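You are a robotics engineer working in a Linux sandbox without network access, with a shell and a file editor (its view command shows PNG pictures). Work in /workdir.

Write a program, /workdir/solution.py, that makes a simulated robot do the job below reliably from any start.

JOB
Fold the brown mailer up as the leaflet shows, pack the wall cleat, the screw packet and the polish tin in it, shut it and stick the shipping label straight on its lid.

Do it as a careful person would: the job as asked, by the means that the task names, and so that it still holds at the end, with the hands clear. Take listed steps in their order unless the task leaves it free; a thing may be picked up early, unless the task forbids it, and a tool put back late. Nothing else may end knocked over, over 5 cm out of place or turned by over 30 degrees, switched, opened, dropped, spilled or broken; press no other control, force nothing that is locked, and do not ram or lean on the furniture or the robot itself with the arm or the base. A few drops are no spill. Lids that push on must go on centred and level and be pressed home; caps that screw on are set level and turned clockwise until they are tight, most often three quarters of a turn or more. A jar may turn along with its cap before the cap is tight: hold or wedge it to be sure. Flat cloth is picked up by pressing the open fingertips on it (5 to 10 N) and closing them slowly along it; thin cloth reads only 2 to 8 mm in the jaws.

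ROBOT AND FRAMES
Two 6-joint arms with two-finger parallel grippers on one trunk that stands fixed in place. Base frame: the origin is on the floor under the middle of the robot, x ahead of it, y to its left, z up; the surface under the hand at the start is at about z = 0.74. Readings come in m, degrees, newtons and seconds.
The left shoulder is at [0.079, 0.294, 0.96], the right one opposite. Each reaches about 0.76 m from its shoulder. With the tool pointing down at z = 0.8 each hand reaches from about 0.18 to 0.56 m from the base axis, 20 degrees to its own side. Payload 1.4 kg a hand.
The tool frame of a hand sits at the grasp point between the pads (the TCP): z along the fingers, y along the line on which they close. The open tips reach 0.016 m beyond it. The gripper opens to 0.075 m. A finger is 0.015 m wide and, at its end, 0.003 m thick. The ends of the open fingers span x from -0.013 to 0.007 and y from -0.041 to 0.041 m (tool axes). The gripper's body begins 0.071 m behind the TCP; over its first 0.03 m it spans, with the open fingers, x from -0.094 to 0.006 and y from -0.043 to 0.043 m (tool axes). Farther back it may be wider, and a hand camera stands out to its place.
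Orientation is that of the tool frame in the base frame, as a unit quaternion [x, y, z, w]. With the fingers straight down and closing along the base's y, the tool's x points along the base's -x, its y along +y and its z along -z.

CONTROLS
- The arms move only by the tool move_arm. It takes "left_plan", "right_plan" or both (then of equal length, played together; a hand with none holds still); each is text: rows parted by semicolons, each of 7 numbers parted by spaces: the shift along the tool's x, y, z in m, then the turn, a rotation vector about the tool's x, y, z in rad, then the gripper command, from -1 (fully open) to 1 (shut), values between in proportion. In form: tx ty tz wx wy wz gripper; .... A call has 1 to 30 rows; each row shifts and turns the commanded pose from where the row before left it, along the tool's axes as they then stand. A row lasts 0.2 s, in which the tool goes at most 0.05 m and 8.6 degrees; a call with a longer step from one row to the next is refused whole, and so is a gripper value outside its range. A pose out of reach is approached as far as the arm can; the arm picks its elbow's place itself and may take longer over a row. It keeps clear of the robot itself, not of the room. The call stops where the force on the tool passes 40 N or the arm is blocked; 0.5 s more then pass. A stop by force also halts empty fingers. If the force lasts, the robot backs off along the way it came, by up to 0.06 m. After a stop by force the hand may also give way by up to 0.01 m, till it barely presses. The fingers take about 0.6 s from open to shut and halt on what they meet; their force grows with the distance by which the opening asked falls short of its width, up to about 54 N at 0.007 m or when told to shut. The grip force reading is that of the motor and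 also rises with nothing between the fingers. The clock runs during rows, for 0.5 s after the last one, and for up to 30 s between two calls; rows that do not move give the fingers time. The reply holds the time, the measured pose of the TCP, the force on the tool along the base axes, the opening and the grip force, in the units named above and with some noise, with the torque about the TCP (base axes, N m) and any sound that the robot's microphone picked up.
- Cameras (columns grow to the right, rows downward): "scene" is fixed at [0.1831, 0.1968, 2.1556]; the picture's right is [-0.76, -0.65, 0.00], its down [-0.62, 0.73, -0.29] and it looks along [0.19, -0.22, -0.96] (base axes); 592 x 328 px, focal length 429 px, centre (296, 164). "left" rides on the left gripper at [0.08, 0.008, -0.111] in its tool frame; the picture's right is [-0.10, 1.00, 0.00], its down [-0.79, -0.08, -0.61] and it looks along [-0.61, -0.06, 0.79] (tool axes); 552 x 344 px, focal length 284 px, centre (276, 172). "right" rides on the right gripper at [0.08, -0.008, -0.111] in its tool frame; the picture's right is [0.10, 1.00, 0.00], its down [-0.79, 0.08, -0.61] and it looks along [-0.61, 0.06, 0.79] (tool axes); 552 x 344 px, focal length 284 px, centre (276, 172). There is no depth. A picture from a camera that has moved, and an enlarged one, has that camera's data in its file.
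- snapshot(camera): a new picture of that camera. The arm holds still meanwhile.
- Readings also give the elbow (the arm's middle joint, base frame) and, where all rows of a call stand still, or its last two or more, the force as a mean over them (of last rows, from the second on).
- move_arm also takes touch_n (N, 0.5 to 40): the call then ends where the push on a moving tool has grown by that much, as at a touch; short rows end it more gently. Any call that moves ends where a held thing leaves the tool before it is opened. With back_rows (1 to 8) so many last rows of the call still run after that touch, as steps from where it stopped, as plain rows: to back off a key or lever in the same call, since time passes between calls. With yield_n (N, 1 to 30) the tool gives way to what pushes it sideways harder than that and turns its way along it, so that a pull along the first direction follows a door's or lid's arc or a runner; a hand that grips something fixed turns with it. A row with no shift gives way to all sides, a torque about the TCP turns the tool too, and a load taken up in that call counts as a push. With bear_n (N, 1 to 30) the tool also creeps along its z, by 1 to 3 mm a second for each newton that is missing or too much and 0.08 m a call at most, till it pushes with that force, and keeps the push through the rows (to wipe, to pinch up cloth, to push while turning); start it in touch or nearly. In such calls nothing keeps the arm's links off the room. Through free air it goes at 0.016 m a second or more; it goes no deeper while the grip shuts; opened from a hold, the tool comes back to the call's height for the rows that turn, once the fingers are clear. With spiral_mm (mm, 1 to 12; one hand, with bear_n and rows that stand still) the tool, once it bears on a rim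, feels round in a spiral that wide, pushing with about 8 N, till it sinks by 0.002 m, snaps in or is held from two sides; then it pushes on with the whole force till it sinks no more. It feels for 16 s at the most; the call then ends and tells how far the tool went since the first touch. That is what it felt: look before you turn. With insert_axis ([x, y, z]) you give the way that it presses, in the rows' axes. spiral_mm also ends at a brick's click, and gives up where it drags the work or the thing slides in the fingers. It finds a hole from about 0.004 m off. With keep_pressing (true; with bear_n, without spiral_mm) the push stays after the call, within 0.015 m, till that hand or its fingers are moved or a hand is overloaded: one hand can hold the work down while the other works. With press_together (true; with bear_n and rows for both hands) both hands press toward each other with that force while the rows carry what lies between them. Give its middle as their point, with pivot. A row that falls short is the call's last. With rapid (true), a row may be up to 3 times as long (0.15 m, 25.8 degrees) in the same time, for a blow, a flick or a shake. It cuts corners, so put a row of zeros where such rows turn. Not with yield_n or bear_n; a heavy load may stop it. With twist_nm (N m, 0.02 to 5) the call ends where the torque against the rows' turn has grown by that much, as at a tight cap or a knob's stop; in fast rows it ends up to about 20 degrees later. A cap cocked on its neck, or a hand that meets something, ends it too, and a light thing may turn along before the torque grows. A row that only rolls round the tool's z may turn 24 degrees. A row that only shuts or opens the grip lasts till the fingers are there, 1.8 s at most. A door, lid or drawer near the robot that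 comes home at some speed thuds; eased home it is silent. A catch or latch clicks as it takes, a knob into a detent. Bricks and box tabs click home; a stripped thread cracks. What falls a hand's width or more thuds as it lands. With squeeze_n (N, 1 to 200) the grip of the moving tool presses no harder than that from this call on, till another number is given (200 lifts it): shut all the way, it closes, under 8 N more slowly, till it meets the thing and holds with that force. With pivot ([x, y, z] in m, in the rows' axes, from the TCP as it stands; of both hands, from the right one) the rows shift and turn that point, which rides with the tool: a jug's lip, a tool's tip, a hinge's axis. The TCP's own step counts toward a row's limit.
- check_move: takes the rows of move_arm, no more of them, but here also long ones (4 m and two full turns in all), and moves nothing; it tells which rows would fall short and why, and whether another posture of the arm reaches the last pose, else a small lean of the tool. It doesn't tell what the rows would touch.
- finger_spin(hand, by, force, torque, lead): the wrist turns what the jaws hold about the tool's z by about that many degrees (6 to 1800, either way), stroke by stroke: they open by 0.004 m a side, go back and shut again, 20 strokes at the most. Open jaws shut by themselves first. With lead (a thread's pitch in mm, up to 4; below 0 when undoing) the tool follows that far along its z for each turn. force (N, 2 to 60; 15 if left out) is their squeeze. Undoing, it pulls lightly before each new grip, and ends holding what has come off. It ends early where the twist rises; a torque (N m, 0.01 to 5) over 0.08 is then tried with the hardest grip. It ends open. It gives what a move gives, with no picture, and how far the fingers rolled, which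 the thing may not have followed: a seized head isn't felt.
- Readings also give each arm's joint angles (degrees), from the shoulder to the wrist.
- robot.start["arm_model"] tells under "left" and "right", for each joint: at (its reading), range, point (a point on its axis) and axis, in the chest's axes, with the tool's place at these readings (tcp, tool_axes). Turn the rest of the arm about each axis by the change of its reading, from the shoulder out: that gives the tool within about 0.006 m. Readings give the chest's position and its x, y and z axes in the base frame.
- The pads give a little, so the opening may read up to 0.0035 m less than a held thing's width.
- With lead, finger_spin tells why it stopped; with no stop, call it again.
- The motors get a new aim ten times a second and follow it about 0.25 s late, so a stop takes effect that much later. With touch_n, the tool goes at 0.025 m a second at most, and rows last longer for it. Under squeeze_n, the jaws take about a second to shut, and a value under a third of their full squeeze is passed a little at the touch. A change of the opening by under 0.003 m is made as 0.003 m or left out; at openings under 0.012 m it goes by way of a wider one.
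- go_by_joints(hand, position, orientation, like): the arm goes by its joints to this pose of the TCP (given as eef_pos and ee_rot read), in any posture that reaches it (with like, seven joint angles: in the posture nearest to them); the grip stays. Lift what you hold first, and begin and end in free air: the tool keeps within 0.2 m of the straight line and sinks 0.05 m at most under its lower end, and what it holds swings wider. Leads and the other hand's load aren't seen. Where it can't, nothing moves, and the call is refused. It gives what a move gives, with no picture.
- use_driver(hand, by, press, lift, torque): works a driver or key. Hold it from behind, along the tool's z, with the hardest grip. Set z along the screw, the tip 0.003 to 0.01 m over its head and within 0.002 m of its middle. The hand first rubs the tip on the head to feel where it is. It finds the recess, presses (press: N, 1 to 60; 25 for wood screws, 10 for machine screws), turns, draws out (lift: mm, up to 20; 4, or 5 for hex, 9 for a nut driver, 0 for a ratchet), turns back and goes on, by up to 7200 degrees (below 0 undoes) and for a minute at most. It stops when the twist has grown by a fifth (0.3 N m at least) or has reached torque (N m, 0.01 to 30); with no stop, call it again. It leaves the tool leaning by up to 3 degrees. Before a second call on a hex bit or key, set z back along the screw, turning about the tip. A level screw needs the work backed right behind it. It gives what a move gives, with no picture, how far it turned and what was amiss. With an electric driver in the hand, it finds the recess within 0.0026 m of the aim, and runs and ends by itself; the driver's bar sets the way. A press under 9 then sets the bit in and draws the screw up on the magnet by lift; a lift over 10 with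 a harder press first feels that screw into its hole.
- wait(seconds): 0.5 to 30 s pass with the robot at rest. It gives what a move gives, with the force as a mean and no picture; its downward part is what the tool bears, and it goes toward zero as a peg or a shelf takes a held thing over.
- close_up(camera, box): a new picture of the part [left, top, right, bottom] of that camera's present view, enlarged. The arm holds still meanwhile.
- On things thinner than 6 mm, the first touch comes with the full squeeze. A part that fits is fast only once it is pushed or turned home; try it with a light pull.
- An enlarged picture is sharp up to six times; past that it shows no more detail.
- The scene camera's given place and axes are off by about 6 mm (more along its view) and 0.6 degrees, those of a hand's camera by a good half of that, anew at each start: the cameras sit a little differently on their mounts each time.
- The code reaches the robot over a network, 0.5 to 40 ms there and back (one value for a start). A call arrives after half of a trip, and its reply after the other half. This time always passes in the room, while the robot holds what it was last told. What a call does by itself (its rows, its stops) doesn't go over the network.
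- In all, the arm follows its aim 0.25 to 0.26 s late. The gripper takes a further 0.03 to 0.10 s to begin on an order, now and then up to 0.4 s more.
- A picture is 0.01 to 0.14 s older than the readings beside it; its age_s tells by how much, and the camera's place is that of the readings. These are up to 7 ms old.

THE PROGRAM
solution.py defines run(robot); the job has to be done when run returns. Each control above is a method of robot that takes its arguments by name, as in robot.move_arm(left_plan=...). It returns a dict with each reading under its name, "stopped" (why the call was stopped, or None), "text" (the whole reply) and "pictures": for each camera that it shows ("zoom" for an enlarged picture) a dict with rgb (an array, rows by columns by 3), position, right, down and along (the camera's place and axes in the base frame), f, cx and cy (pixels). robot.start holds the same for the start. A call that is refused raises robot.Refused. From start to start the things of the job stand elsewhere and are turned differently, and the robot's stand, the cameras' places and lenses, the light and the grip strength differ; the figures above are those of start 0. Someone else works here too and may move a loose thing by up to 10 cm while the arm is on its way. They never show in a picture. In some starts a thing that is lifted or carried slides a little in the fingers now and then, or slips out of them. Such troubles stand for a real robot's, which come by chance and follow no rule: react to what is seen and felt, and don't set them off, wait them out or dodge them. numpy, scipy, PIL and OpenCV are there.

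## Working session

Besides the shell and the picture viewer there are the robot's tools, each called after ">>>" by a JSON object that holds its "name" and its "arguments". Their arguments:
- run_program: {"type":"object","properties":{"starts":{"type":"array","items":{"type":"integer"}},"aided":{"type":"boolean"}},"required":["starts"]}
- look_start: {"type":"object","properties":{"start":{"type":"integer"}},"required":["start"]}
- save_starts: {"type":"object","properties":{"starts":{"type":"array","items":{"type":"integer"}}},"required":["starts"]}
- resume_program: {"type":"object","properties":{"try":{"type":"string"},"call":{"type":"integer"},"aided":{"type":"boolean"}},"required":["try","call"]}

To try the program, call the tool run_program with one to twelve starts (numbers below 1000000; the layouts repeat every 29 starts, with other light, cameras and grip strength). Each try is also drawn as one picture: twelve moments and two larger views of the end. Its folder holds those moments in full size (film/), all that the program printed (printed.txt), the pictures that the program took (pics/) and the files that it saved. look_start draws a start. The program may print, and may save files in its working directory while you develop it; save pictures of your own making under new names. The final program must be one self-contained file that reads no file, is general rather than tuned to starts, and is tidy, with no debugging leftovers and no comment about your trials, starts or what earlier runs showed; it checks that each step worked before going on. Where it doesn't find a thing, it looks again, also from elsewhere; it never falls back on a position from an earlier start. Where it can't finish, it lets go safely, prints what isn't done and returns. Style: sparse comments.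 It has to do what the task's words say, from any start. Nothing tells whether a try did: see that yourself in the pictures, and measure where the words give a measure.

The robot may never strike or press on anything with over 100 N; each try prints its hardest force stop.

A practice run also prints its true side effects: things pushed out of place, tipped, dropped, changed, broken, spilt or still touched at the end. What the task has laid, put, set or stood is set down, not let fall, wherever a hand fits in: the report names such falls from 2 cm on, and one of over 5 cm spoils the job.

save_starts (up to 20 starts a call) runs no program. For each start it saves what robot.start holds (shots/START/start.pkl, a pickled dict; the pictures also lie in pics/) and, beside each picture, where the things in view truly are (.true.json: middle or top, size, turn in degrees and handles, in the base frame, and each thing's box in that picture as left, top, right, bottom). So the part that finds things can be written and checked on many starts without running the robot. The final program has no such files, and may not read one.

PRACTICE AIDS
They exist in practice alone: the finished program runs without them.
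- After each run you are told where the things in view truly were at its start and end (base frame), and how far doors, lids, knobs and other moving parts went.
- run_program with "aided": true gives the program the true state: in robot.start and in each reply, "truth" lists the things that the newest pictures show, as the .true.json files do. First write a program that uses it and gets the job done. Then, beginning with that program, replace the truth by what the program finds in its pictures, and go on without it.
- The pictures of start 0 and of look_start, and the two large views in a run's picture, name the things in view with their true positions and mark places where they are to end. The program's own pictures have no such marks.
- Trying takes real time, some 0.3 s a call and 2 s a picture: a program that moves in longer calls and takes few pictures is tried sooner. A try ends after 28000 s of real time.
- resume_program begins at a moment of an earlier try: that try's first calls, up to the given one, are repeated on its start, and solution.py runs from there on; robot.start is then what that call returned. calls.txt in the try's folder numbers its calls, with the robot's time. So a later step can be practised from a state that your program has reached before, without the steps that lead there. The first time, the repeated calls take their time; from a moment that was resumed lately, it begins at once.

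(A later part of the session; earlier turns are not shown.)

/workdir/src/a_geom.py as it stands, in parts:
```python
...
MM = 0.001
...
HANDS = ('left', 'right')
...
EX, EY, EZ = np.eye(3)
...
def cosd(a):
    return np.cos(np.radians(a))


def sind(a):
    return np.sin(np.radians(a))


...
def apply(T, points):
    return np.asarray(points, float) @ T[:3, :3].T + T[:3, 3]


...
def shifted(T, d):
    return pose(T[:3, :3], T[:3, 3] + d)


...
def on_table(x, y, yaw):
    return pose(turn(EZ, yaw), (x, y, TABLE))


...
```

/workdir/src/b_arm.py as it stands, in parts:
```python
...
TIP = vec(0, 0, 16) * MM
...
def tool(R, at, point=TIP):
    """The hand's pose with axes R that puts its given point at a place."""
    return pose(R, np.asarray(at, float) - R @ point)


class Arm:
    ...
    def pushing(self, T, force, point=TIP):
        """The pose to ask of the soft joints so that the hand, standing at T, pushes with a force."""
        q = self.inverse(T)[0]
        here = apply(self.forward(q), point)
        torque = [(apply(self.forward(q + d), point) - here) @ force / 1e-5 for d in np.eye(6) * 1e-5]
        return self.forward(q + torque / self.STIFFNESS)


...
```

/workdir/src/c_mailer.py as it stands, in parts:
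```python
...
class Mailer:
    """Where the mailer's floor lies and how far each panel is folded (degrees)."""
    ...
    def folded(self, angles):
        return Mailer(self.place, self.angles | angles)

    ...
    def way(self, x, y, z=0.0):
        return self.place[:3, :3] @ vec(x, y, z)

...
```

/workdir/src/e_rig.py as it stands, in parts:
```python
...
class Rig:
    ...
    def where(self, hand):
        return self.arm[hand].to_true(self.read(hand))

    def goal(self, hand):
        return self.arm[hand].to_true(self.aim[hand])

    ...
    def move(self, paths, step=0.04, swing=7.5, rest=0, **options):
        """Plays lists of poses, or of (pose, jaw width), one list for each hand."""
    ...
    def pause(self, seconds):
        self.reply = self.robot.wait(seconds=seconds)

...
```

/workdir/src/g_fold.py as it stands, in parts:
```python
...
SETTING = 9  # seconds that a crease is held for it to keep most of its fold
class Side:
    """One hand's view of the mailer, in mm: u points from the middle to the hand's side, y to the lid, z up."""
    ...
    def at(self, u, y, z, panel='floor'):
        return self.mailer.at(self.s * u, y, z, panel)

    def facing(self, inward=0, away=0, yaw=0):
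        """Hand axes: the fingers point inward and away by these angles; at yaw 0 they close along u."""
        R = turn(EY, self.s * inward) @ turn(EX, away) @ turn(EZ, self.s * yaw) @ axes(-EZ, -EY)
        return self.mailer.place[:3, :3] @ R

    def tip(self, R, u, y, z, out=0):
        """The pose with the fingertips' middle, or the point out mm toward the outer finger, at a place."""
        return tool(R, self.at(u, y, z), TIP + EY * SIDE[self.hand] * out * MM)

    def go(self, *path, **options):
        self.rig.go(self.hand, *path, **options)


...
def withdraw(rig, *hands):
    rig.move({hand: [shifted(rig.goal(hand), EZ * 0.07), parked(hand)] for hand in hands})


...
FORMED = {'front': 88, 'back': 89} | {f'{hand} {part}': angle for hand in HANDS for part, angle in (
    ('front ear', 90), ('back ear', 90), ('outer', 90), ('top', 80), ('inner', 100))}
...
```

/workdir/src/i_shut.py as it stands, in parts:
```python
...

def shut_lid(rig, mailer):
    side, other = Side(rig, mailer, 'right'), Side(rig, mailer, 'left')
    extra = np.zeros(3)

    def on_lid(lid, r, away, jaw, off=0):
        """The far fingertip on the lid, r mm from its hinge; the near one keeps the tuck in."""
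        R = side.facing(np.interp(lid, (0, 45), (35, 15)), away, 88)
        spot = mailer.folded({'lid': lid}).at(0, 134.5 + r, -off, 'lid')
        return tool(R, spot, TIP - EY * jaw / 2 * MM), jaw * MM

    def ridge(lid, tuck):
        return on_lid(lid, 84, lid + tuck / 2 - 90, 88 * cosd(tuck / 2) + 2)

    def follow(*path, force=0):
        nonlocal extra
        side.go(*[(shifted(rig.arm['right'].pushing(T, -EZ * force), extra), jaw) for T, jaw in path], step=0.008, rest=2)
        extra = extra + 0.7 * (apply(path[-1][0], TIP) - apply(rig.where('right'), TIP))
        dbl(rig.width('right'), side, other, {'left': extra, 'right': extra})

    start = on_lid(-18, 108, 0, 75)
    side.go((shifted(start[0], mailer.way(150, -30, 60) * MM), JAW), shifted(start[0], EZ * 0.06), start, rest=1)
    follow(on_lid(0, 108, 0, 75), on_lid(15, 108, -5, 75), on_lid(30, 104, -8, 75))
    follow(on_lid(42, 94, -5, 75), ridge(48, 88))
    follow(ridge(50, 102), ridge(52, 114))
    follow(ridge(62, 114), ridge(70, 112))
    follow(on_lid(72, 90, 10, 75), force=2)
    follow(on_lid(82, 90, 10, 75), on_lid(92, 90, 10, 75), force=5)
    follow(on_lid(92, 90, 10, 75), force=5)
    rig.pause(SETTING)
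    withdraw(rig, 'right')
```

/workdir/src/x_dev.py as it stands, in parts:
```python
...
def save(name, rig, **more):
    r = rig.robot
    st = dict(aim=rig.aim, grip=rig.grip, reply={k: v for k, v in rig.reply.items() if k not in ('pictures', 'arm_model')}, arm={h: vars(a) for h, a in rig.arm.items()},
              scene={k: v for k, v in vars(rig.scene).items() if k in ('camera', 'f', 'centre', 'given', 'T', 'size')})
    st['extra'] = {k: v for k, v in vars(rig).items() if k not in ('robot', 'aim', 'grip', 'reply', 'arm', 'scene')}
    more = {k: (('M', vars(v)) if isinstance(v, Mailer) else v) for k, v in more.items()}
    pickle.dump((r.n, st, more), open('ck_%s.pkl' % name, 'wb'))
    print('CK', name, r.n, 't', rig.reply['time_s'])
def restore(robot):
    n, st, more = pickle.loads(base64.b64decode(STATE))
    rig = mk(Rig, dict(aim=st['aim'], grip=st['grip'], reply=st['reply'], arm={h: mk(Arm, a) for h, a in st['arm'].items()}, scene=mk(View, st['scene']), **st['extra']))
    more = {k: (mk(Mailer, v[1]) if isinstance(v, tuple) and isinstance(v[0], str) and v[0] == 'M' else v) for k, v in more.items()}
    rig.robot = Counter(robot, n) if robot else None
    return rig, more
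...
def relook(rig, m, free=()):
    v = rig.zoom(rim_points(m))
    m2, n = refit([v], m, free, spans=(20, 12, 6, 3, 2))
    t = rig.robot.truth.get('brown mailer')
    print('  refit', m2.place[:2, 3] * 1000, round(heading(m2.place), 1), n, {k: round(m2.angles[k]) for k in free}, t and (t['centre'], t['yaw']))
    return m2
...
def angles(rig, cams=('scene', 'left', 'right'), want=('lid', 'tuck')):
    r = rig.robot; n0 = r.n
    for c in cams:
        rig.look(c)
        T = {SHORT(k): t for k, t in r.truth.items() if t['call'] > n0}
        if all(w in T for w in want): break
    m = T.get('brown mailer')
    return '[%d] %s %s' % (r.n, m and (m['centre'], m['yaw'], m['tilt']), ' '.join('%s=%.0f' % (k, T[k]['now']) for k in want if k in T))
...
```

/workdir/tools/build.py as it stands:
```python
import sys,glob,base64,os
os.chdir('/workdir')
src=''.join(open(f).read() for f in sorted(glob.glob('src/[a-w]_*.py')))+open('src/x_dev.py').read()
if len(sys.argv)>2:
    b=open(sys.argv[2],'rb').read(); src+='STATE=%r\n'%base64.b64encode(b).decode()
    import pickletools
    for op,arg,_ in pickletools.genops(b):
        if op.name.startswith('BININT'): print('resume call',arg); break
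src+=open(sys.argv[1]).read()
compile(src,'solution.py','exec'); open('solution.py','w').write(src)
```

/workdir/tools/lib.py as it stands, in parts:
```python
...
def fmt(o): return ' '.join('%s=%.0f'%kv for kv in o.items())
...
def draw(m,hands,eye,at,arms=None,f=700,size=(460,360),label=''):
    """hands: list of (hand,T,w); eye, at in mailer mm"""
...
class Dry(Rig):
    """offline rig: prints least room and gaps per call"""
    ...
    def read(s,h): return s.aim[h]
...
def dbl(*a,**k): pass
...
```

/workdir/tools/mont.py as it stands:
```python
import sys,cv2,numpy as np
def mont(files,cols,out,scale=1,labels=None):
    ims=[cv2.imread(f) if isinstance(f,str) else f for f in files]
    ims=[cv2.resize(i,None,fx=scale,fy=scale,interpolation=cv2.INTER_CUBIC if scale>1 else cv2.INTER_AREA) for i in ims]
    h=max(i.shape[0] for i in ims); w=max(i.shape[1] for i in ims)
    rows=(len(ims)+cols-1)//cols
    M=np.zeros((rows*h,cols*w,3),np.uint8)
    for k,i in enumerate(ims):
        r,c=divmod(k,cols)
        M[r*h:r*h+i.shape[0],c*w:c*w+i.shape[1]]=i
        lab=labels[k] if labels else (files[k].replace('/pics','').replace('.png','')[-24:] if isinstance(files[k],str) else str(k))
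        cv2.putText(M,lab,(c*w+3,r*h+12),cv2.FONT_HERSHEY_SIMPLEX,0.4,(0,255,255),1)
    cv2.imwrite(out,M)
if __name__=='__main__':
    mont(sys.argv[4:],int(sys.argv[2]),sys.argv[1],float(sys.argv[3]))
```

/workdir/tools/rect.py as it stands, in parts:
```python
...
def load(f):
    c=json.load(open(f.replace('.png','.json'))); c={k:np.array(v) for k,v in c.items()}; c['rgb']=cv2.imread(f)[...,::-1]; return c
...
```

View /workdir/v/a.png

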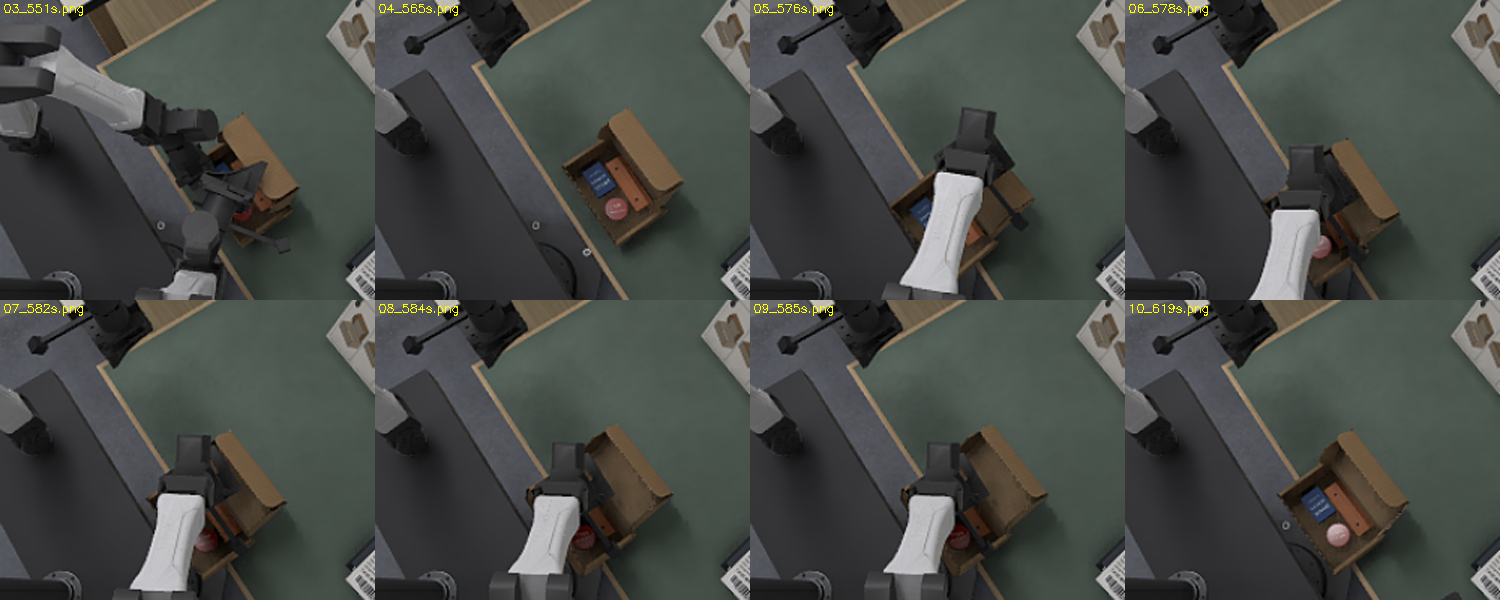

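```bash
cd /workdir && python3 - <<'E'
s=open('src/i_shut.py').read()
s=s[:s.index('def shut_lid')]+'''def shut_lid(rig, mailer):
    """The left hand brings the lid down from behind while the right one keeps the tuck in."""
    left, right = Side(rig, mailer, 'left'), Side(rig, mailer, 'right')
    extra = {hand: np.zeros(3) for hand in HANDS}

    def on_lid(lid, r=88, off=3):
        return tool(left.facing(35, 0, 88), mailer.folded({'lid': lid}).at(-40, 134.5 + r, -off, 'lid'))

    def on_tuck(lid, tuck, d=42, off=3):
        bent = mailer.folded({'lid': lid, 'tuck': tuck})
        return tool(right.facing(32, 28, 88), bent.at(30, 262.4 + d, -off, 'tuck'))

    def follow(**paths):
        rig.move({hand: [shifted(T, extra[hand]) for T in path] for hand, path in paths.items()}, step=0.008, rest=2)
        for hand, path in paths.items():
            extra[hand] += 0.7 * (apply(path[-1], TIP) - apply(rig.where(hand), TIP))
        dbl('', right, left, extra)

    start = on_lid(-40, 105)
    left.go((shifted(start, mailer.way(-130, -20, 75) * MM), 0), shifted(start, EZ * 0.07), start, rest=1)
    follow(left=[on_lid(lid, np.interp(lid, (0, 50), (105, 88))) for lid in (-20, 0, 20, 35, 50)])
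    start = on_tuck(50, 60)
    right.go((shifted(start, mailer.way(90, -10, 50) * MM), 0), start)
    follow(right=[on_tuck(50, 78)])
    follow(right=[on_tuck(50, 95), on_tuck(50, 113)])
    follow(left=[on_lid(60), on_lid(69, off=1)], right=[on_tuck(60, 113, 38), on_tuck(69, 108, 30)])
    right.go(shifted(rig.goal('right'), mailer.way(30, -20, 20) * MM), step=0.012)
    follow(left=[on_lid(80, off=0), rig.arm['left'].pushing(on_lid(90, off=0), -EZ * 6)])
    withdraw(rig, 'right')
    rig.pause(SETTING)
    dbl('', right, left, extra)
    withdraw(rig, 'left')
'''
open('src/i_shut.py','w').write(s)
E
python3 - <<'E'
exec(open('/workdir/tools/lib.py').read())
m=Mailer(on_table(0.36,0,-90),FORMED|{'left wing':93,'right wing':93})
d=Dry(m,skip=('lid','tuck','left wing','right wing')); shut_lid(d,m); print(fmt(d.worst))
ims=[draw(m.folded({'lid':l,'tuck':t}),d.shots[k],(600,-10,150),(0,20,150),label=str(k)) for k,l,t in ((0,-15,85),(2,50,85),(4,50,113),(5,69,108),(6,69,100),(7,90,90))]
mont(ims,3,'v/a.png')
E
cat > src/x1.py <<'E'
def run(robot):
    rig,st=restore(robot); m=st['m']
    shut_lid(rig,m)
    print(angles(rig))
    m=relook(rig,m.folded({'lid':88,'tuck':90}),['lid'])
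    rig.pause(20)
    print(angles(rig))
    save('shut',rig,m=m)
E
python3 tools/build.py src/x1.py runs/058_start16/ck_tuck.pkl
```

```text
  5 arms=12
  6 arms=13
  7 arms=17
l:room=9 l:table=98 l:body=95 l:left outer=135 arms=12 l:left top=31 l:back=122 r:room=13 r:table=113 r:body=33 r:right outer=137 r:right top=243 r:front=46
resume call 339
```

View /workdir/v/a.png

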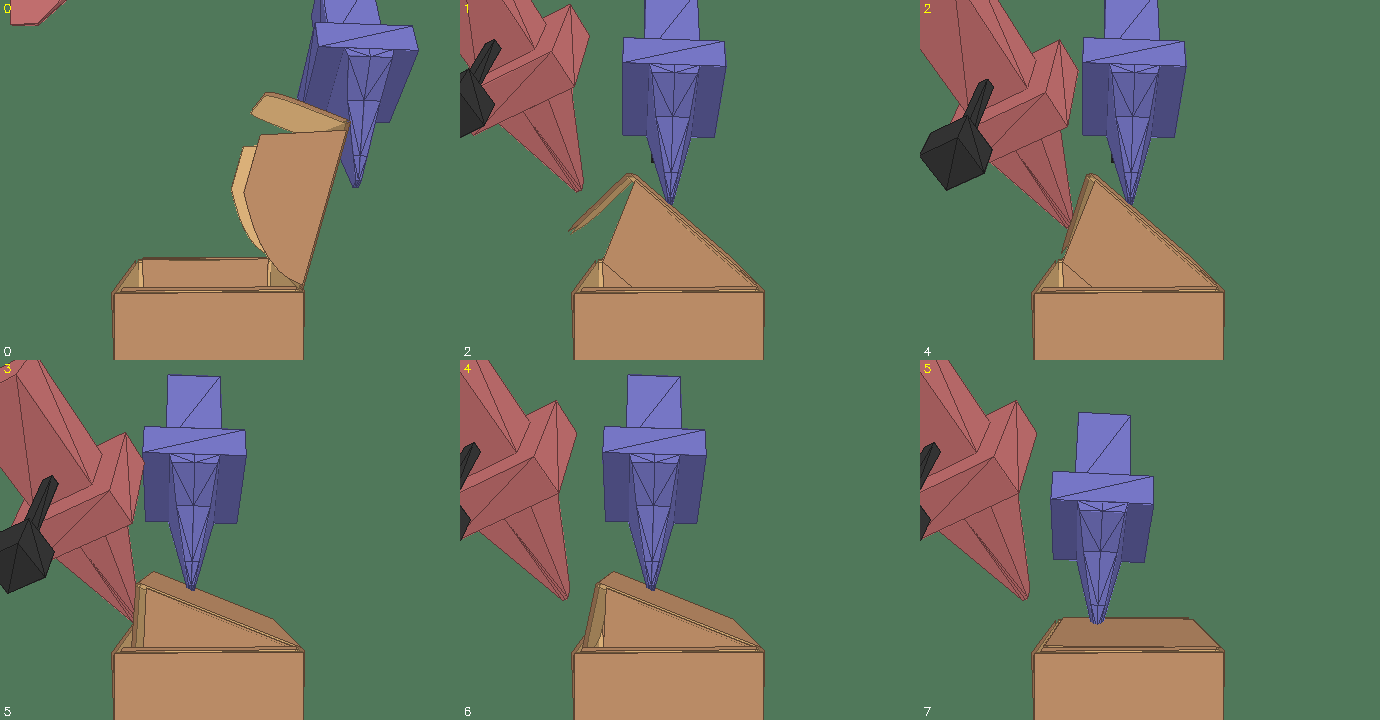

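```bash
cd /workdir && sed -i 's/left.facing(35, 0, 88), mailer.folded({.lid.: lid}).at(-40,/left.facing(38, -5, 88), mailer.folded({'"'lid'"': lid}).at(-48,/; s/right.facing(32, 28, 88), bent.at(30,/right.facing(38, 28, 88), bent.at(38,/' src/i_shut.py && python3 - <<'E'
exec(open('/workdir/tools/lib.py').read())
m=Mailer(on_table(0.36,0,-90),FORMED|{'left wing':93,'right wing':93})
d=Dry(m,skip=('lid','tuck','left wing','right wing')); shut_lid(d,m); print(fmt(d.worst))
E
python3 tools/build.py src/x1.py runs/058_start16/ck_tuck.pkl
```

```text
  1 l:room=-10
l:room=-10 l:table=96 l:body=101 l:left outer=134 arms=48 l:left top=25 l:back=123 r:room=13 r:table=100 r:body=32 r:right outer=136 r:front=44
resume call 339
```

>>> {"name": "resume_program", "arguments": {"try": "058_start16", "call": 339, "aided": true}}

```text
start 16: the program ran to its end; ended at 626 s after 25 calls; force stops 0; side effects: none; picture: runs/059_start16/film.png
truly, at the start (base frame, m): brown mailer middle [0.359, -0.008, 0.741], turned -86.0 degrees; wall cleat middle [0.361, 0.336, 0.748], turned 73.0 degrees; brown mailer inside top [0.363, -0.008, 0.743], turned -86.0 degrees; screw packet middle [0.631, 0.23, 0.748], turned -30.0 degrees; polish tin middle [0.496, 0.379, 0.748], turned -11.0 degrees; shipping label middle [0.49, -0.328, 0.815], turned -81.0 degrees; brown mailer left inner wall middle [0.345, 0.204, 0.741], turned to 0.0 degrees (shut 90.0, open 0.0); brown mailer left wall top middle [0.347, 0.167, 0.741], turned to 0.0 degrees (shut 90.0, open 0.0); brown mailer left outer wall middle [0.35, 0.129, 0.741], turned to 0.0 degrees (shut 90.0, open 0.0); brown mailer left front ear middle [0.252, 0.114, 0.741], turned to -0.0 degrees (shut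 90.0, open 0.0); brown mailer left back ear middle [0.449, 0.128, 0.741], turned to 0.0 degrees (shut 90.0, open 0.0); brown mailer right inner wall middle [0.373, -0.221, 0.741], turned to 0.0 degrees (shut 90.0, open 0.0); label feeder middle [0.522, -0.323, 0.777], turned -81.0 degrees; brown mailer left lid wing middle [0.55, 0.123, 0.741], turned to 0.0 degrees (shut 90.0, open 0.0); brown mailer front wall middle [0.26, -0.015, 0.741], turned to 0.0 degrees (shut 90.0, open 0.0); brown mailer right wall top middle [0.371, -0.184, 0.741], turned to 0.0 degrees (shut 90.0, open 0.0)
truly, at the end (base frame, m): brown mailer middle [0.294, -0.024, 0.741], turned -63.0 degrees; wall cleat middle [0.33, -0.008, 0.751], turned 25.0 degrees; brown mailer inside top [0.297, -0.023, 0.743], turned -63.0 degrees; screw packet middle [0.262, 0.009, 0.751], turned -154.0 degrees; polish tin middle [0.293, -0.066, 0.751], turned 7.0 degrees; shipping label middle [0.49, -0.328, 0.815], turned -81.0 degrees; brown mailer left lid wing middle [0.284, 0.073, 0.874], turned to 92.2 degrees (shut 90.0, open 0.0); brown mailer right lid wing middle [0.366, -0.09, 0.874], turned to 92.4 degrees (shut 90.0, open 0.0); brown mailer right wall top middle [0.339, -0.114, 0.811], turned to 81.7 degrees (shut 90.0, open 0.0); brown mailer right outer wall middle [0.34, -0.117, 0.776], turned to 89.7 degrees (shut 90.0, open 0.0); brown mailer left wall top middle [0.248, 0.065, 0.811], turned to 78.7 degrees (shut 90.0, open 0.0); brown mailer right inner wall middle [0.337, -0.11, 0.777], turned to 97.6 degrees (shut 90.0, open 0.0); brown mailer tuck flap middle [0.318, -0.012, 0.942], turned to 78.8 degrees (shut 90.0, open 0.0); brown mailer left outer wall middle [0.247, 0.068,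 0.776], turned to 89.7 degrees (shut 90.0, open 0.0); brown mailer left inner wall middle [0.25, 0.062, 0.778], turned to 100.6 degrees (shut 90.0, open 0.0); label feeder middle [0.522, -0.323, 0.777], turned -81.0 degrees
truly, parts that move: brown mailer left inner wall turns from 90 (shut) to 0 (open) degrees: 0 at the start, 0 to 100.6 on the way, 100.6 at the end; brown mailer left wall top turns from 90 (shut) to 0 (open) degrees: 0 at the start, 0 to 78.8 on the way, 78.7 at the end; brown mailer left outer wall turns from 90 (shut) to 0 (open) degrees: 0 at the start, 0 to 89.7 on the way, 89.7 at the end; brown mailer left front ear turns from 90 (shut) to 0 (open) degrees: -0 at the start, -0 to -0 on the way, -0 at the end; brown mailer left back ear turns from 90 (shut) to 0 (open) degrees: 0 at the start, 0 to 0 on the way, 0 at the end; brown mailer right inner wall turns from 90 (shut) to 0 (open) degrees: 0 at the start, 0 to 97.6 on the way, 97.6 at the end; brown mailer left lid wing turns from 90 (shut) to 0 (open) degrees: 0 at the start, 0 to 92.6 on the way, 92.2 at the end; brown mailer front wall turns from 90 (shut) to 0 (open) degrees: 0 at the start, 0 to 91.1 on the way, 90.6 at the end
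 [316.4 -99.7 220.1] [-47.7   2.9 131.5] [0. 0. 0.] [-0.2  0.2  0. ] [342] ([0.317, -0.016, 0.741], -73.0, 0) lid=6 tuck=84
 [ 40.3 -65.7 130.7] [-47.6   3.  131.4] [-1.6 -0.2  1.3] [-0.2  0.2  0. ] [345] ([0.317, -0.016, 0.742], -73.0, 0) lid=6 tuck=84
 [ 40.4 -47.3 114.1] [-47.8   3.  131.4] [-3.3  0.   2.4] [-0.2  0.2  0. ] [347] ([0.317, -0.016, 0.742], -73.0, 0) lid=6 tuck=84
 [ 40.2 -62.5  85.7] [-46.7  -6.5 110.2] [-4.8  2.9  4.5] [-1.1 -4.9 -3.2] [349] ([0.312, -0.017, 0.741], -71.0, 0) lid=11 tuck=92
 [ 63.6 -74.7 111.5] [-47.7 -24.3  74.4] [-4.8  2.9  4.5] [-7.2 -5.8 -9.2] [352] ([0.294, -0.023, 0.741], -64.0, 0) lid=10 tuck=84
 [ 312.9 -100.5  219.6] [-46.  -24.1  74.5] [-4.8  2.9  4.5] [-7.2 -5.8 -9.2] [355] ([0.294, -0.025, 0.741], -64.0, 0) lid=10 tuck=79
[359] ([0.294, -0.024, 0.741], -63.0, 0) tuck=79
  refit [362.4   1.2] -87.3 7 {'lid': 87} ([0.294, -0.024, 0.741], -63.0)
[364] ([0.294, -0.024, 0.741], -63.0, 0) tuck=79
CK shut 364 t 625.5
```

```bash
cd /workdir && python3 - <<'E'
s=open('src/i_shut.py').read()
s=s[:s.index('def shut_lid')]+'''def shut_lid(rig, mailer):
    """The left hand brings the lid down from behind; the right one blocks the box, then keeps the tuck in."""
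    left, right = Side(rig, mailer, 'left'), Side(rig, mailer, 'right')
    extra = {hand: np.zeros(3) for hand in HANDS}
    blocking = right.facing(40, 32, 88)

    def on_lid(lid, r=88, off=3):
        R = left.facing(np.interp(lid, (-20, 50), (32, 48)), np.interp(lid, (-20, 50), (8, -8)), 88)
        return tool(R, mailer.folded({'lid': lid}).at(-8, 134.5 + r, -off, 'lid'))

    def on_tuck(lid, tuck, d=42, off=3):
        return tool(blocking, mailer.folded({'lid': lid, 'tuck': tuck}).at(8, 262.4 + d, -off, 'tuck'))

    def follow(**paths):
        rig.move({hand: [shifted(T, extra[hand]) for T in path] for hand, path in paths.items()}, step=0.008, rest=2)
        for hand, path in paths.items():
            extra[hand] += 0.7 * (apply(path[-1], TIP) - apply(rig.where(hand), TIP))
        dbl('', right, left, extra)

    start = on_lid(-40, 100)
    rig.move({'left': [(shifted(start, mailer.way(-140, -20, 40) * MM), 0), shifted(start, EZ * 0.02), start],
              'right': [(right.tip(blocking, 140, -90, 110), 0), right.tip(blocking, 20, -85, 55),
                        right.tip(blocking, -8, -74, 42)]}, rest=1)
    follow(left=[on_lid(lid, np.interp(lid, (0, 50), (105, 88))) for lid in (-20, 0, 20, 35, 50)])
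    follow(right=[right.tip(blocking, 8, -92, 70), right.tip(blocking, 8, -92, 115), on_tuck(50, 74)])
    follow(right=[on_tuck(50, 95), on_tuck(50, 113)])
    follow(left=[on_lid(60), on_lid(69, off=1)], right=[on_tuck(60, 113, 38), on_tuck(69, 108, 30)])
    right.go(shifted(rig.goal('right'), mailer.way(30, -20, 20) * MM), step=0.012)
    follow(left=[on_lid(80, off=0), rig.arm['left'].pushing(on_lid(90, off=0), -EZ * 6)])
    withdraw(rig, 'right')
    rig.pause(SETTING)
    dbl('', right, left, extra)
    withdraw(rig, 'left')
'''
open('src/i_shut.py','w').write(s)
E
python3 - <<'E'
exec(open('/workdir/tools/lib.py').read())
m=Mailer(on_table(0.36,0,-90),FORMED|{'left wing':93,'right wing':93})
d=Dry(m,skip=('lid','tuck','left wing','right wing')); shut_lid(d,m); print(fmt(d.worst), d.n)
ims=[draw(m.folded({'lid':l,'tuck':t}),d.shots[k],(600,-10,150),(0,0,130),label=str(k)) for k,l,t in ((0,-15,85),(1,50,85),(3,50,113))]
ims+=[draw(m.folded({'lid':l,'tuck':t}),d.shots[k],(0,-600,450),(0,0,130),label=str(k)) for k,l,t in ((0,-15,85),(1,50,85),(4,69,108))]
mont(ims,3,'v/a.png')
E
```

```text
  1 r:room=6 r:body=12 r:front=16
  3 r:body=9
l:room=13 l:table=72 l:body=90 l:left outer=54 r:room=6 r:table=44 r:body=9 r:right outer=52 arms=21 l:left top=43 l:back=114 r:front=16 l:front=40 9
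```

View /workdir/v/a.png

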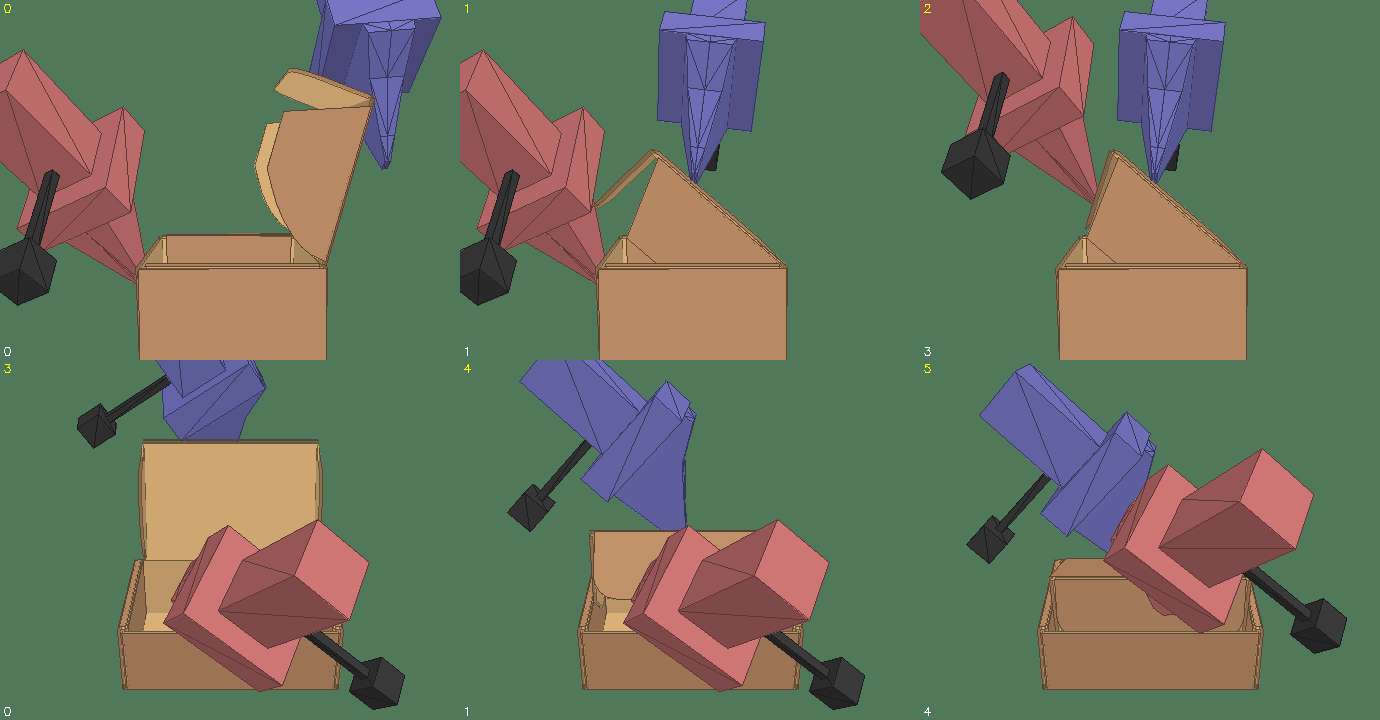

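```bash
cd /workdir && sed -i 's/right.facing(40, 32, 88)/right.facing(42, 28, 88)/; s/right.tip(blocking, 140, -90, 110)/right.tip(blocking, 140, -82, 110)/' src/i_shut.py && python3 - <<'E'
exec(open('/workdir/tools/lib.py').read())
m=Mailer(on_table(0.36,0,-90),FORMED|{'left wing':93,'right wing':93})
d=Dry(m,skip=('lid','tuck','left wing','right wing')); shut_lid(d,m); print(fmt(d.worst), d.n)
E
python3 tools/build.py src/x1.py runs/058_start16/ck_tuck.pkl
```

```text
  1 r:front=13
  3 r:body=14 r:front=18
  5 arms=19
l:room=13 l:table=72 l:body=90 l:left outer=54 r:room=9 r:table=44 r:body=14 r:right outer=47 arms=19 l:left top=43 l:back=114 r:front=13 l:front=40 9
resume call 339
```

>>> {"name": "resume_program", "arguments": {"try": "058_start16", "call": 339, "aided": true}}

```text
start 16: the program ran to its end; ended at 624 s after 24 calls; force stops 0; side effects: none; picture: runs/060_start16/film.png
truly, at the start (base frame, m): brown mailer middle [0.359, -0.008, 0.741], turned -86.0 degrees; wall cleat middle [0.361, 0.336, 0.748], turned 73.0 degrees; brown mailer inside top [0.363, -0.008, 0.743], turned -86.0 degrees; screw packet middle [0.631, 0.23, 0.748], turned -30.0 degrees; polish tin middle [0.496, 0.379, 0.748], turned -11.0 degrees; shipping label middle [0.49, -0.328, 0.815], turned -81.0 degrees; brown mailer left inner wall middle [0.345, 0.204, 0.741], turned to 0.0 degrees (shut 90.0, open 0.0); brown mailer left wall top middle [0.347, 0.167, 0.741], turned to 0.0 degrees (shut 90.0, open 0.0); brown mailer left outer wall middle [0.35, 0.129, 0.741], turned to 0.0 degrees (shut 90.0, open 0.0); brown mailer left front ear middle [0.252, 0.114, 0.741], turned to -0.0 degrees (shut 90.0, open 0.0); brown mailer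 left back ear middle [0.449, 0.128, 0.741], turned to 0.0 degrees (shut 90.0, open 0.0); brown mailer right inner wall middle [0.373, -0.221, 0.741], turned to 0.0 degrees (shut 90.0, open 0.0); label feeder middle [0.522, -0.323, 0.777], turned -81.0 degrees; brown mailer left lid wing middle [0.55, 0.123, 0.741], turned to 0.0 degrees (shut 90.0, open 0.0); brown mailer front wall middle [0.26, -0.015, 0.741], turned to 0.0 degrees (shut 90.0, open 0.0); brown mailer right wall top middle [0.371, -0.184, 0.741], turned to 0.0 degrees (shut 90.0, open 0.0)
truly, at the end (base frame, m): brown mailer middle [0.347, -0.01, 0.741], turned -84.0 degrees; wall cleat middle [0.387, -0.008, 0.751], turned 4.0 degrees; brown mailer inside top [0.351, -0.01, 0.743], turned -84.0 degrees; screw packet middle [0.331, 0.033, 0.751], turned -175.0 degrees; polish tin middle [0.333, -0.047, 0.751], turned -14.0 degrees; shipping label middle [0.49, -0.328, 0.815], turned -81.0 degrees; brown mailer right lid wing middle [0.353, -0.101, 0.825], turned to 92.7 degrees (shut 90.0, open 0.0); brown mailer left lid wing middle [0.333, 0.08, 0.825], turned to 92.4 degrees (shut 90.0, open 0.0); brown mailer left wall top middle [0.337, 0.089, 0.811], turned to 78.7 degrees (shut 90.0, open 0.0); brown mailer right wall top middle [0.358, -0.11, 0.811], turned to 81.7 degrees (shut 90.0, open 0.0); brown mailer left outer wall middle [0.336, 0.093, 0.776], turned to 89.7 degrees (shut 90.0, open 0.0); brown mailer right outer wall middle [0.358, -0.113, 0.776], turned to 89.7 degrees (shut 90.0, open 0.0); brown mailer left inner wall middle [0.337, 0.086, 0.778], turned to 100.6 degrees (shut 90.0, open 0.0); brown mailer right inner wall middle [0.358, -0.106, 0.777], turned to 97.6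 degrees (shut 90.0, open 0.0); brown mailer tuck flap middle [0.28, -0.018, 0.864], turned to 67.8 degrees (shut 90.0, open 0.0); label feeder middle [0.522, -0.323, 0.777], turned -81.0 degrees
truly, parts that move: brown mailer left inner wall turns from 90 (shut) to 0 (open) degrees: 0 at the start, 0 to 100.6 on the way, 100.6 at the end; brown mailer left wall top turns from 90 (shut) to 0 (open) degrees: 0 at the start, 0 to 78.7 on the way, 78.7 at the end; brown mailer left outer wall turns from 90 (shut) to 0 (open) degrees: 0 at the start, 0 to 89.7 on the way, 89.7 at the end; brown mailer left front ear turns from 90 (shut) to 0 (open) degrees: -0 at the start, -0 to -0 on the way, -0 at the end; brown mailer left back ear turns from 90 (shut) to 0 (open) degrees: 0 at the start, 0 to 0 on the way, 0 at the end; brown mailer right inner wall turns from 90 (shut) to 0 (open) degrees: 0 at the start, 0 to 97.6 on the way, 97.6 at the end; brown mailer left lid wing turns from 90 (shut) to 0 (open) degrees: 0 at the start, 0 to 92.6 on the way, 92.4 at the end; brown mailer front wall turns from 90 (shut) to 0 (open) degrees: 0 at the start, 0 to 91.1 on the way, 91.1 at the end
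 [ -5.  -75.   38.8] [ -7.7   9.5 135.3] [0. 0. 0.] [-0.2 -4.3 -2.7] [342] ([0.354, -0.007, 0.741], -86.0, 0) lid=39 tuck=84
 [  7.9 -70.  131.9] [ -5.9  13.4 136.7] [0.1 1.8 2.3] [-0.2 -4.3 -2.7] [344] ([0.353, -0.008, 0.741], -86.0, 0) lid=35 tuck=86
 [ 10.9 -51.1 113.4] [ -4.8  13.6 137.4] [-2.   4.6  3.9] [-0.2 -4.3 -2.7] [346] ([0.351, -0.009, 0.741], -85.0, 0) lid=33 tuck=112
 [ 13.3 -65.7  81.3] [ -0.9   0.4 115.1] [-5.6  9.7  9. ] [ -5.2 -14.3  -9.3] [348] ([0.351, -0.01, 0.741], -85.0, 0) lid=52 tuck=110
 [ 34.9 -71.7 113.1] [  1.2 -27.7  77.5] [-5.6  9.7  9. ] [-18.1 -12.5 -19.2] [351] ([0.347, -0.01, 0.741], -84.0, 0) lid=86 tuck=58
 [ 314.2 -100.3  219.9] [  1.1 -28.1  76.9] [-5.6  9.7  9. ] [-18.1 -12.5 -19.2] [354] ([0.347, -0.01, 0.741], -84.0, 0) lid=87 tuck=52
[358] ([0.347, -0.01, 0.741], -84.0, 0) tuck=68
  refit [344.7  -3.9] -83.1 116 {'lid': 88} ([0.347, -0.01, 0.741], -84.0)
[363] ([0.347, -0.01, 0.741], -84.0, 0) tuck=68
CK shut 363 t 624.1
```

```bash
cd /workdir && python3 - <<'E'
s=open('src/i_shut.py').read()
s=s[:s.index('def shut_lid')]+'''def shut_lid(rig, mailer):
    """The left hand brings the lid down from behind; the right one blocks the box, then keeps the tuck in."""
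    left, right = Side(rig, mailer, 'left'), Side(rig, mailer, 'right')
    extra = {hand: np.zeros(3) for hand in HANDS}
    held = {}

    def on_lid(lid, force, r=88):
        R = left.facing(np.interp(lid, (-20, 50), (32, 48)), np.interp(lid, (-20, 50), (8, -8)), 88)
        T = tool(R, mailer.folded({'lid': lid}).at(-10, 134.5 + r, -3, 'lid'))
        return T, mailer.way(0, -cosd(lid), -sind(lid)) * force

    def in_front(y, z, force=0, u=12):
        return right.tip(right.facing(42, 28, 88), u, y, z), mailer.way(0, force)

    def follow(**paths):
        """Plays the paths, then makes up for what the soft wrists give."""
        for _ in range(3):
            rig.move({hand: [shifted(rig.arm[hand].pushing(*stage), extra[hand]) for stage in path]
                      for hand, path in paths.items()}, step=0.008, rest=2)
            held.update({hand: path[-1] for hand, path in paths.items()})
            off = {hand: apply(T, TIP) - apply(rig.where(hand), TIP) for hand, (T, _) in held.items()}
            print('   ', [mailer.place[:3, :3].T @ v * 1000 for v in off.values()])
            if max(map(norm, off.values())) < 2.5 * MM:
                break
            for hand in held:
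                extra[hand] += 0.8 * off[hand]
            paths = {hand: [stage] for hand, stage in held.items()}
        dbl('', right, left, extra)

    start = on_lid(-40, 0, 100)[0]
    rig.move({'left': [(shifted(start, mailer.way(-140, -20, 40) * MM), 0), shifted(start, EZ * 0.02), start],
              'right': [(in_front(-82, 110, u=140)[0], 0), in_front(-85, 55, u=20)[0], in_front(-76, 42, u=-8)[0]]}, rest=1)
    follow(left=[on_lid(-20, 0, 105), on_lid(0, 0.5, 105), on_lid(20, 1.5, 100), on_lid(35, 2, 94), on_lid(52, 2.5)],
           right=[in_front(-70, 42, 0, -8), in_front(-70, 42, 0.5, -8), in_front(-70, 42, 1.5, -8)])
    follow(right=[in_front(-92, 65), in_front(-92, 112), in_front(-72, 120), in_front(-58, 114, 1), in_front(-48, 110, 2)])
    follow(left=[on_lid(62, 3.5)], right=[in_front(-54, 92, 2)])
    follow(left=[on_lid(75, 3.5)], right=[in_front(-62, 85, 1.5)])
    right.go(in_front(-85, 105, u=45)[0], step=0.012)
    left.go(*[shifted(rig.arm['left'].pushing(*on_lid(*stage)), extra['left']) for stage in ((83, 4), (92, 8))], step=0.006)
    withdraw(rig, 'right')
    rig.pause(SETTING)
    dbl('', right, left, extra)
    withdraw(rig, 'left')
'''
open('src/i_shut.py','w').write(s)
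E
python3 - <<'E'
exec(open('/workdir/tools/lib.py').read())
m=Mailer(on_table(0.36,0,-90),FORMED|{'left wing':93,'right wing':93})
d=Dry(m,skip=('lid','tuck','left wing','right wing')); import io,contextlib
with contextlib.redirect_stdout(io.StringIO()): shut_lid(d,m)
print(fmt(d.worst), d.n)
E
python3 tools/build.py src/x1.py runs/058_start16/ck_tuck.pkl
```

```text
l:room=13 l:table=77 l:body=94 l:left outer=47 r:room=9 r:table=43 r:body=11 r:right outer=47 arms=23 l:left top=44 l:back=114 r:front=6 13
resume call 339
```

>>> {"name": "resume_program", "arguments": {"try": "058_start16", "call": 339, "aided": true}}

```text
start 16: the program ran to its end; ended at 631 s after 29 calls; force stops 0; side effects: none; picture: runs/061_start16/film.png
truly, at the start (base frame, m): brown mailer middle [0.359, -0.008, 0.741], turned -86.0 degrees; wall cleat middle [0.361, 0.336, 0.748], turned 73.0 degrees; brown mailer inside top [0.363, -0.008, 0.743], turned -86.0 degrees; screw packet middle [0.631, 0.23, 0.748], turned -30.0 degrees; polish tin middle [0.496, 0.379, 0.748], turned -11.0 degrees; shipping label middle [0.49, -0.328, 0.815], turned -81.0 degrees; brown mailer left inner wall middle [0.345, 0.204, 0.741], turned to 0.0 degrees (shut 90.0, open 0.0); brown mailer left wall top middle [0.347, 0.167, 0.741], turned to 0.0 degrees (shut 90.0, open 0.0); brown mailer left outer wall middle [0.35, 0.129, 0.741], turned to 0.0 degrees (shut 90.0, open 0.0); brown mailer left front ear middle [0.252, 0.114, 0.741], turned to -0.0 degrees (shut 90.0, open 0.0); brown mailer left back ear middle [0.449, 0.128, 0.741], turned to 0.0 degrees (shut 90.0, open 0.0); brown mailer right inner wall middle [0.373, -0.221, 0.741], turned to 0.0 degrees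 (shut 90.0, open 0.0); label feeder middle [0.522, -0.323, 0.777], turned -81.0 degrees; brown mailer left lid wing middle [0.55, 0.123, 0.741], turned to 0.0 degrees (shut 90.0, open 0.0); brown mailer front wall middle [0.26, -0.015, 0.741], turned to 0.0 degrees (shut 90.0, open 0.0); brown mailer right wall top middle [0.371, -0.184, 0.741], turned to 0.0 degrees (shut 90.0, open 0.0)
truly, at the end (base frame, m): brown mailer middle [0.285, -0.032, 0.741], turned -63.0 degrees; wall cleat middle [0.324, -0.017, 0.751], turned 27.0 degrees; brown mailer inside top [0.289, -0.03, 0.743], turned -63.0 degrees; screw packet middle [0.256, 0.004, 0.751], turned -156.0 degrees; polish tin middle [0.288, -0.072, 0.751], turned 6.0 degrees; shipping label middle [0.49, -0.328, 0.815], turned -81.0 degrees; brown mailer right lid wing middle [0.348, -0.102, 0.867], turned to 92.6 degrees (shut 90.0, open 0.0); brown mailer right wall top middle [0.331, -0.121, 0.811], turned to 81.6 degrees (shut 90.0, open 0.0); brown mailer left lid wing middle [0.265, 0.06, 0.867], turned to 92.3 degrees (shut 90.0, open 0.0); brown mailer right outer wall middle [0.332, -0.124, 0.776], turned to 89.7 degrees (shut 90.0, open 0.0); brown mailer right inner wall middle [0.329, -0.118, 0.777], turned to 97.7 degrees (shut 90.0, open 0.0); brown mailer tuck flap middle [0.288, -0.031, 0.937], turned to 72.0 degrees (shut 90.0, open 0.0); brown mailer left wall top middle [0.239, 0.057, 0.811], turned to 78.1 degrees (shut 90.0, open 0.0); brown mailer left outer wall middle [0.238, 0.06, 0.776], turned to 89.7 degrees (shut 90.0, open 0.0); label feeder middle [0.522, -0.323, 0.777], turned -81.0 degrees; brown mailer left inner wall middle [0.241, 0.054, 0.778], turned to 101.2 degrees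 (shut 90.0, open 0.0)
truly, parts that move: brown mailer left inner wall turns from 90 (shut) to 0 (open) degrees: 0 at the start, 0 to 101.2 on the way, 101.2 at the end; brown mailer left wall top turns from 90 (shut) to 0 (open) degrees: 0 at the start, 0 to 78.7 on the way, 78.1 at the end; brown mailer left outer wall turns from 90 (shut) to 0 (open) degrees: 0 at the start, 0 to 89.7 on the way, 89.7 at the end; brown mailer left front ear turns from 90 (shut) to 0 (open) degrees: -0 at the start, -0 to -0 on the way, -0 at the end; brown mailer left back ear turns from 90 (shut) to 0 (open) degrees: 0 at the start, 0 to 0 on the way, 0 at the end; brown mailer right inner wall turns from 90 (shut) to 0 (open) degrees: 0 at the start, 0 to 97.7 on the way, 97.7 at the end; brown mailer left lid wing turns from 90 (shut) to 0 (open) degrees: 0 at the start, 0 to 92.6 on the way, 92.3 at the end; brown mailer front wall turns from 90 (shut) to 0 (open) degrees: 0 at the start, 0 to 91 on the way, 90.6 at the end
    [array([-0.9, -7.1, -2.6]), array([-1.9, -2.6, -0.4])]
    [array([-1.4, -5.4, -1.1]), array([-2. ,  1.3,  1.9])]
    [array([-1.8, -3.7, -0.6]), array([-2.3,  2.7,  3.1])]
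 [ -5.7 -72.7  38.9] [ -8.2   4.9 129.9] [-4.9  1.1  3.7] [ -3.3 -13.   -3.5] [344] ([0.359, -0.007, 0.741], -88.0, 0) lid=45 tuck=82
    [array([-0.6, -4.5,  0.3]), array([-3.3,  7.2,  6.2])]
    [array([ 2.2, -4.8,  0.2]), array([-4.3,  5.1,  4.9])]
    [array([ 2.5, -4.4,  0.1]), array([-6.3,  5.8,  6.4])]
 [ 18.3 -53.8 103.6] [-12.5   5.6 129.2] [-16.   15.6  17.7] [  0. -24.  -3.] [348] ([0.319, -0.021, 0.741], -68.0, 0) lid=8 tuck=102
    [array([ 3.3, 13.8,  3.9]), array([ 6.2, -9.8, -8.3])]
    [array([ 4.3, 13.4,  5.3]), array([  7.7, -10. ,  -8.4])]
    [array([0.8, 6.4, 0.2]), array([ 1. , -3.5, -4. ])]
 [ 11.  -50.5  96. ] [-10.8 -14.4 116.8] [-4.1 -3.   1.1] [6.7 2.9 4.6] [352] ([0.289, -0.029, 0.742], -64.0, 0) lid=8 tuck=143
    [array([ 0.2,  0.8, -1.6]), array([-0.5,  0.4, -0.6])]
 [ 12.5 -62.4  85.6] [-10.2 -17.4 100.6] [-4.1 -3.   1.1] [6.7 2.9 4.6] [354] ([0.289, -0.029, 0.742], -64.0, 0) lid=11 tuck=135
 [ 316.  -100.   219.2] [-13.9 -19.2  67.6] [-4.1 -3.   1.1] [6.7 2.9 4.6] [359] ([0.285, -0.032, 0.741], -63.0, 0) lid=13 tuck=72
[363] ([0.285, -0.032, 0.741], -63.0, 0) tuck=72
  refit [354.4  -3.3] -87.2 3 {'lid': 78} ([0.285, -0.032, 0.741], -63.0)
[368] ([0.285, -0.032, 0.741], -63.0, 0) tuck=72
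CK shut 368 t 631.2
```

```bash
cd /workdir && python3 - <<'E'
exec(open('/workdir/tools/lib.py').read())
fs=sorted(glob.glob('runs/061_start16/film/*.png'))
ims=[cv2.imread(f) for f in fs]
mont([i[110:290,170:380] for i in ims[1:9]],4,'v/a.png',1.8,[f[-11:] for f in fs[1:9]])
L=pickle.load(open('runs/061_start16/log.pkl','rb'))
print([(n,r['time_s']) for n,a,r,o in L])
E
```

```text
[(340, 569.5), (341, 575.1), (342, 576.2), (343, 577.3), (345, 582.1), (346, 583.4), (347, 584.6), (349, 586.1), (350, 587.5), (351, 588.8), (353, 590.4), (355, 591.7), (356, 593.7), (357, 597.2), (360, 610.5)]
```

View /workdir/v/a.png

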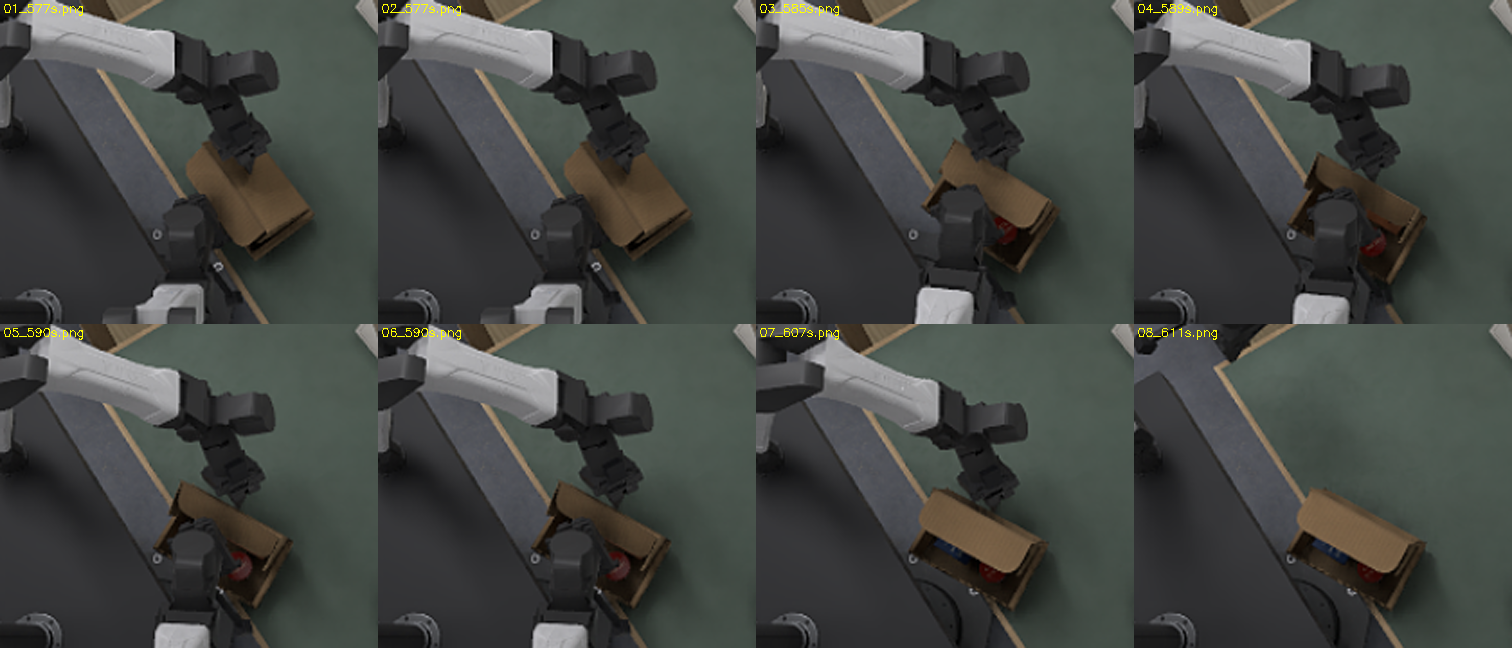

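```bash
cd /workdir && python3 - <<'E'
s=open('src/i_shut.py').read()
s=s.replace("on_lid(35, 2, 94), on_lid(52, 2.5)],","on_lid(35, 3, 94), on_lid(55, 4)],")
s=s.replace("on_lid(0, 0.5, 105), on_lid(20, 1.5, 100)","on_lid(0, 1, 105), on_lid(20, 2, 100)")
s=s.replace("""    follow(right=[in_front(-92, 65), in_front(-92, 112), in_front(-72, 120), in_front(-58, 114, 1), in_front(-48, 110, 2)])
""","""    rig.pause(5)
    follow(right=[in_front(-92, 60), in_front(-95, 120), in_front(-72, 158)])
    follow(right=[in_front(-60, 135), in_front(-48, 112, 3)])
""").replace("in_front(-54, 92, 2)","in_front(-54, 92, 3)").replace("on_lid(62, 3.5)","on_lid(64, 4)").replace("on_lid(75, 3.5)","on_lid(77, 4)").replace("< 2.5 * MM","< 4 * MM")
open('src/i_shut.py','w').write(s)
E
python3 - <<'E'
exec(open('/workdir/tools/lib.py').read())
m=Mailer(on_table(0.36,0,-90),FORMED|{'left wing':93,'right wing':93})
d=Dry(m,skip=('lid','tuck','left wing','right wing')); import io,contextlib
with contextlib.redirect_stdout(io.StringIO()): shut_lid(d,m)
print(fmt(d.worst), d.n)
E
python3 tools/build.py src/x1.py runs/058_start16/ck_tuck.pkl
```

```text
l:room=13 l:table=78 l:body=94 l:left outer=52 r:room=9 r:table=43 r:body=10 r:right outer=47 arms=19 l:left top=44 l:back=114 r:front=6 14
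resume call 339
```

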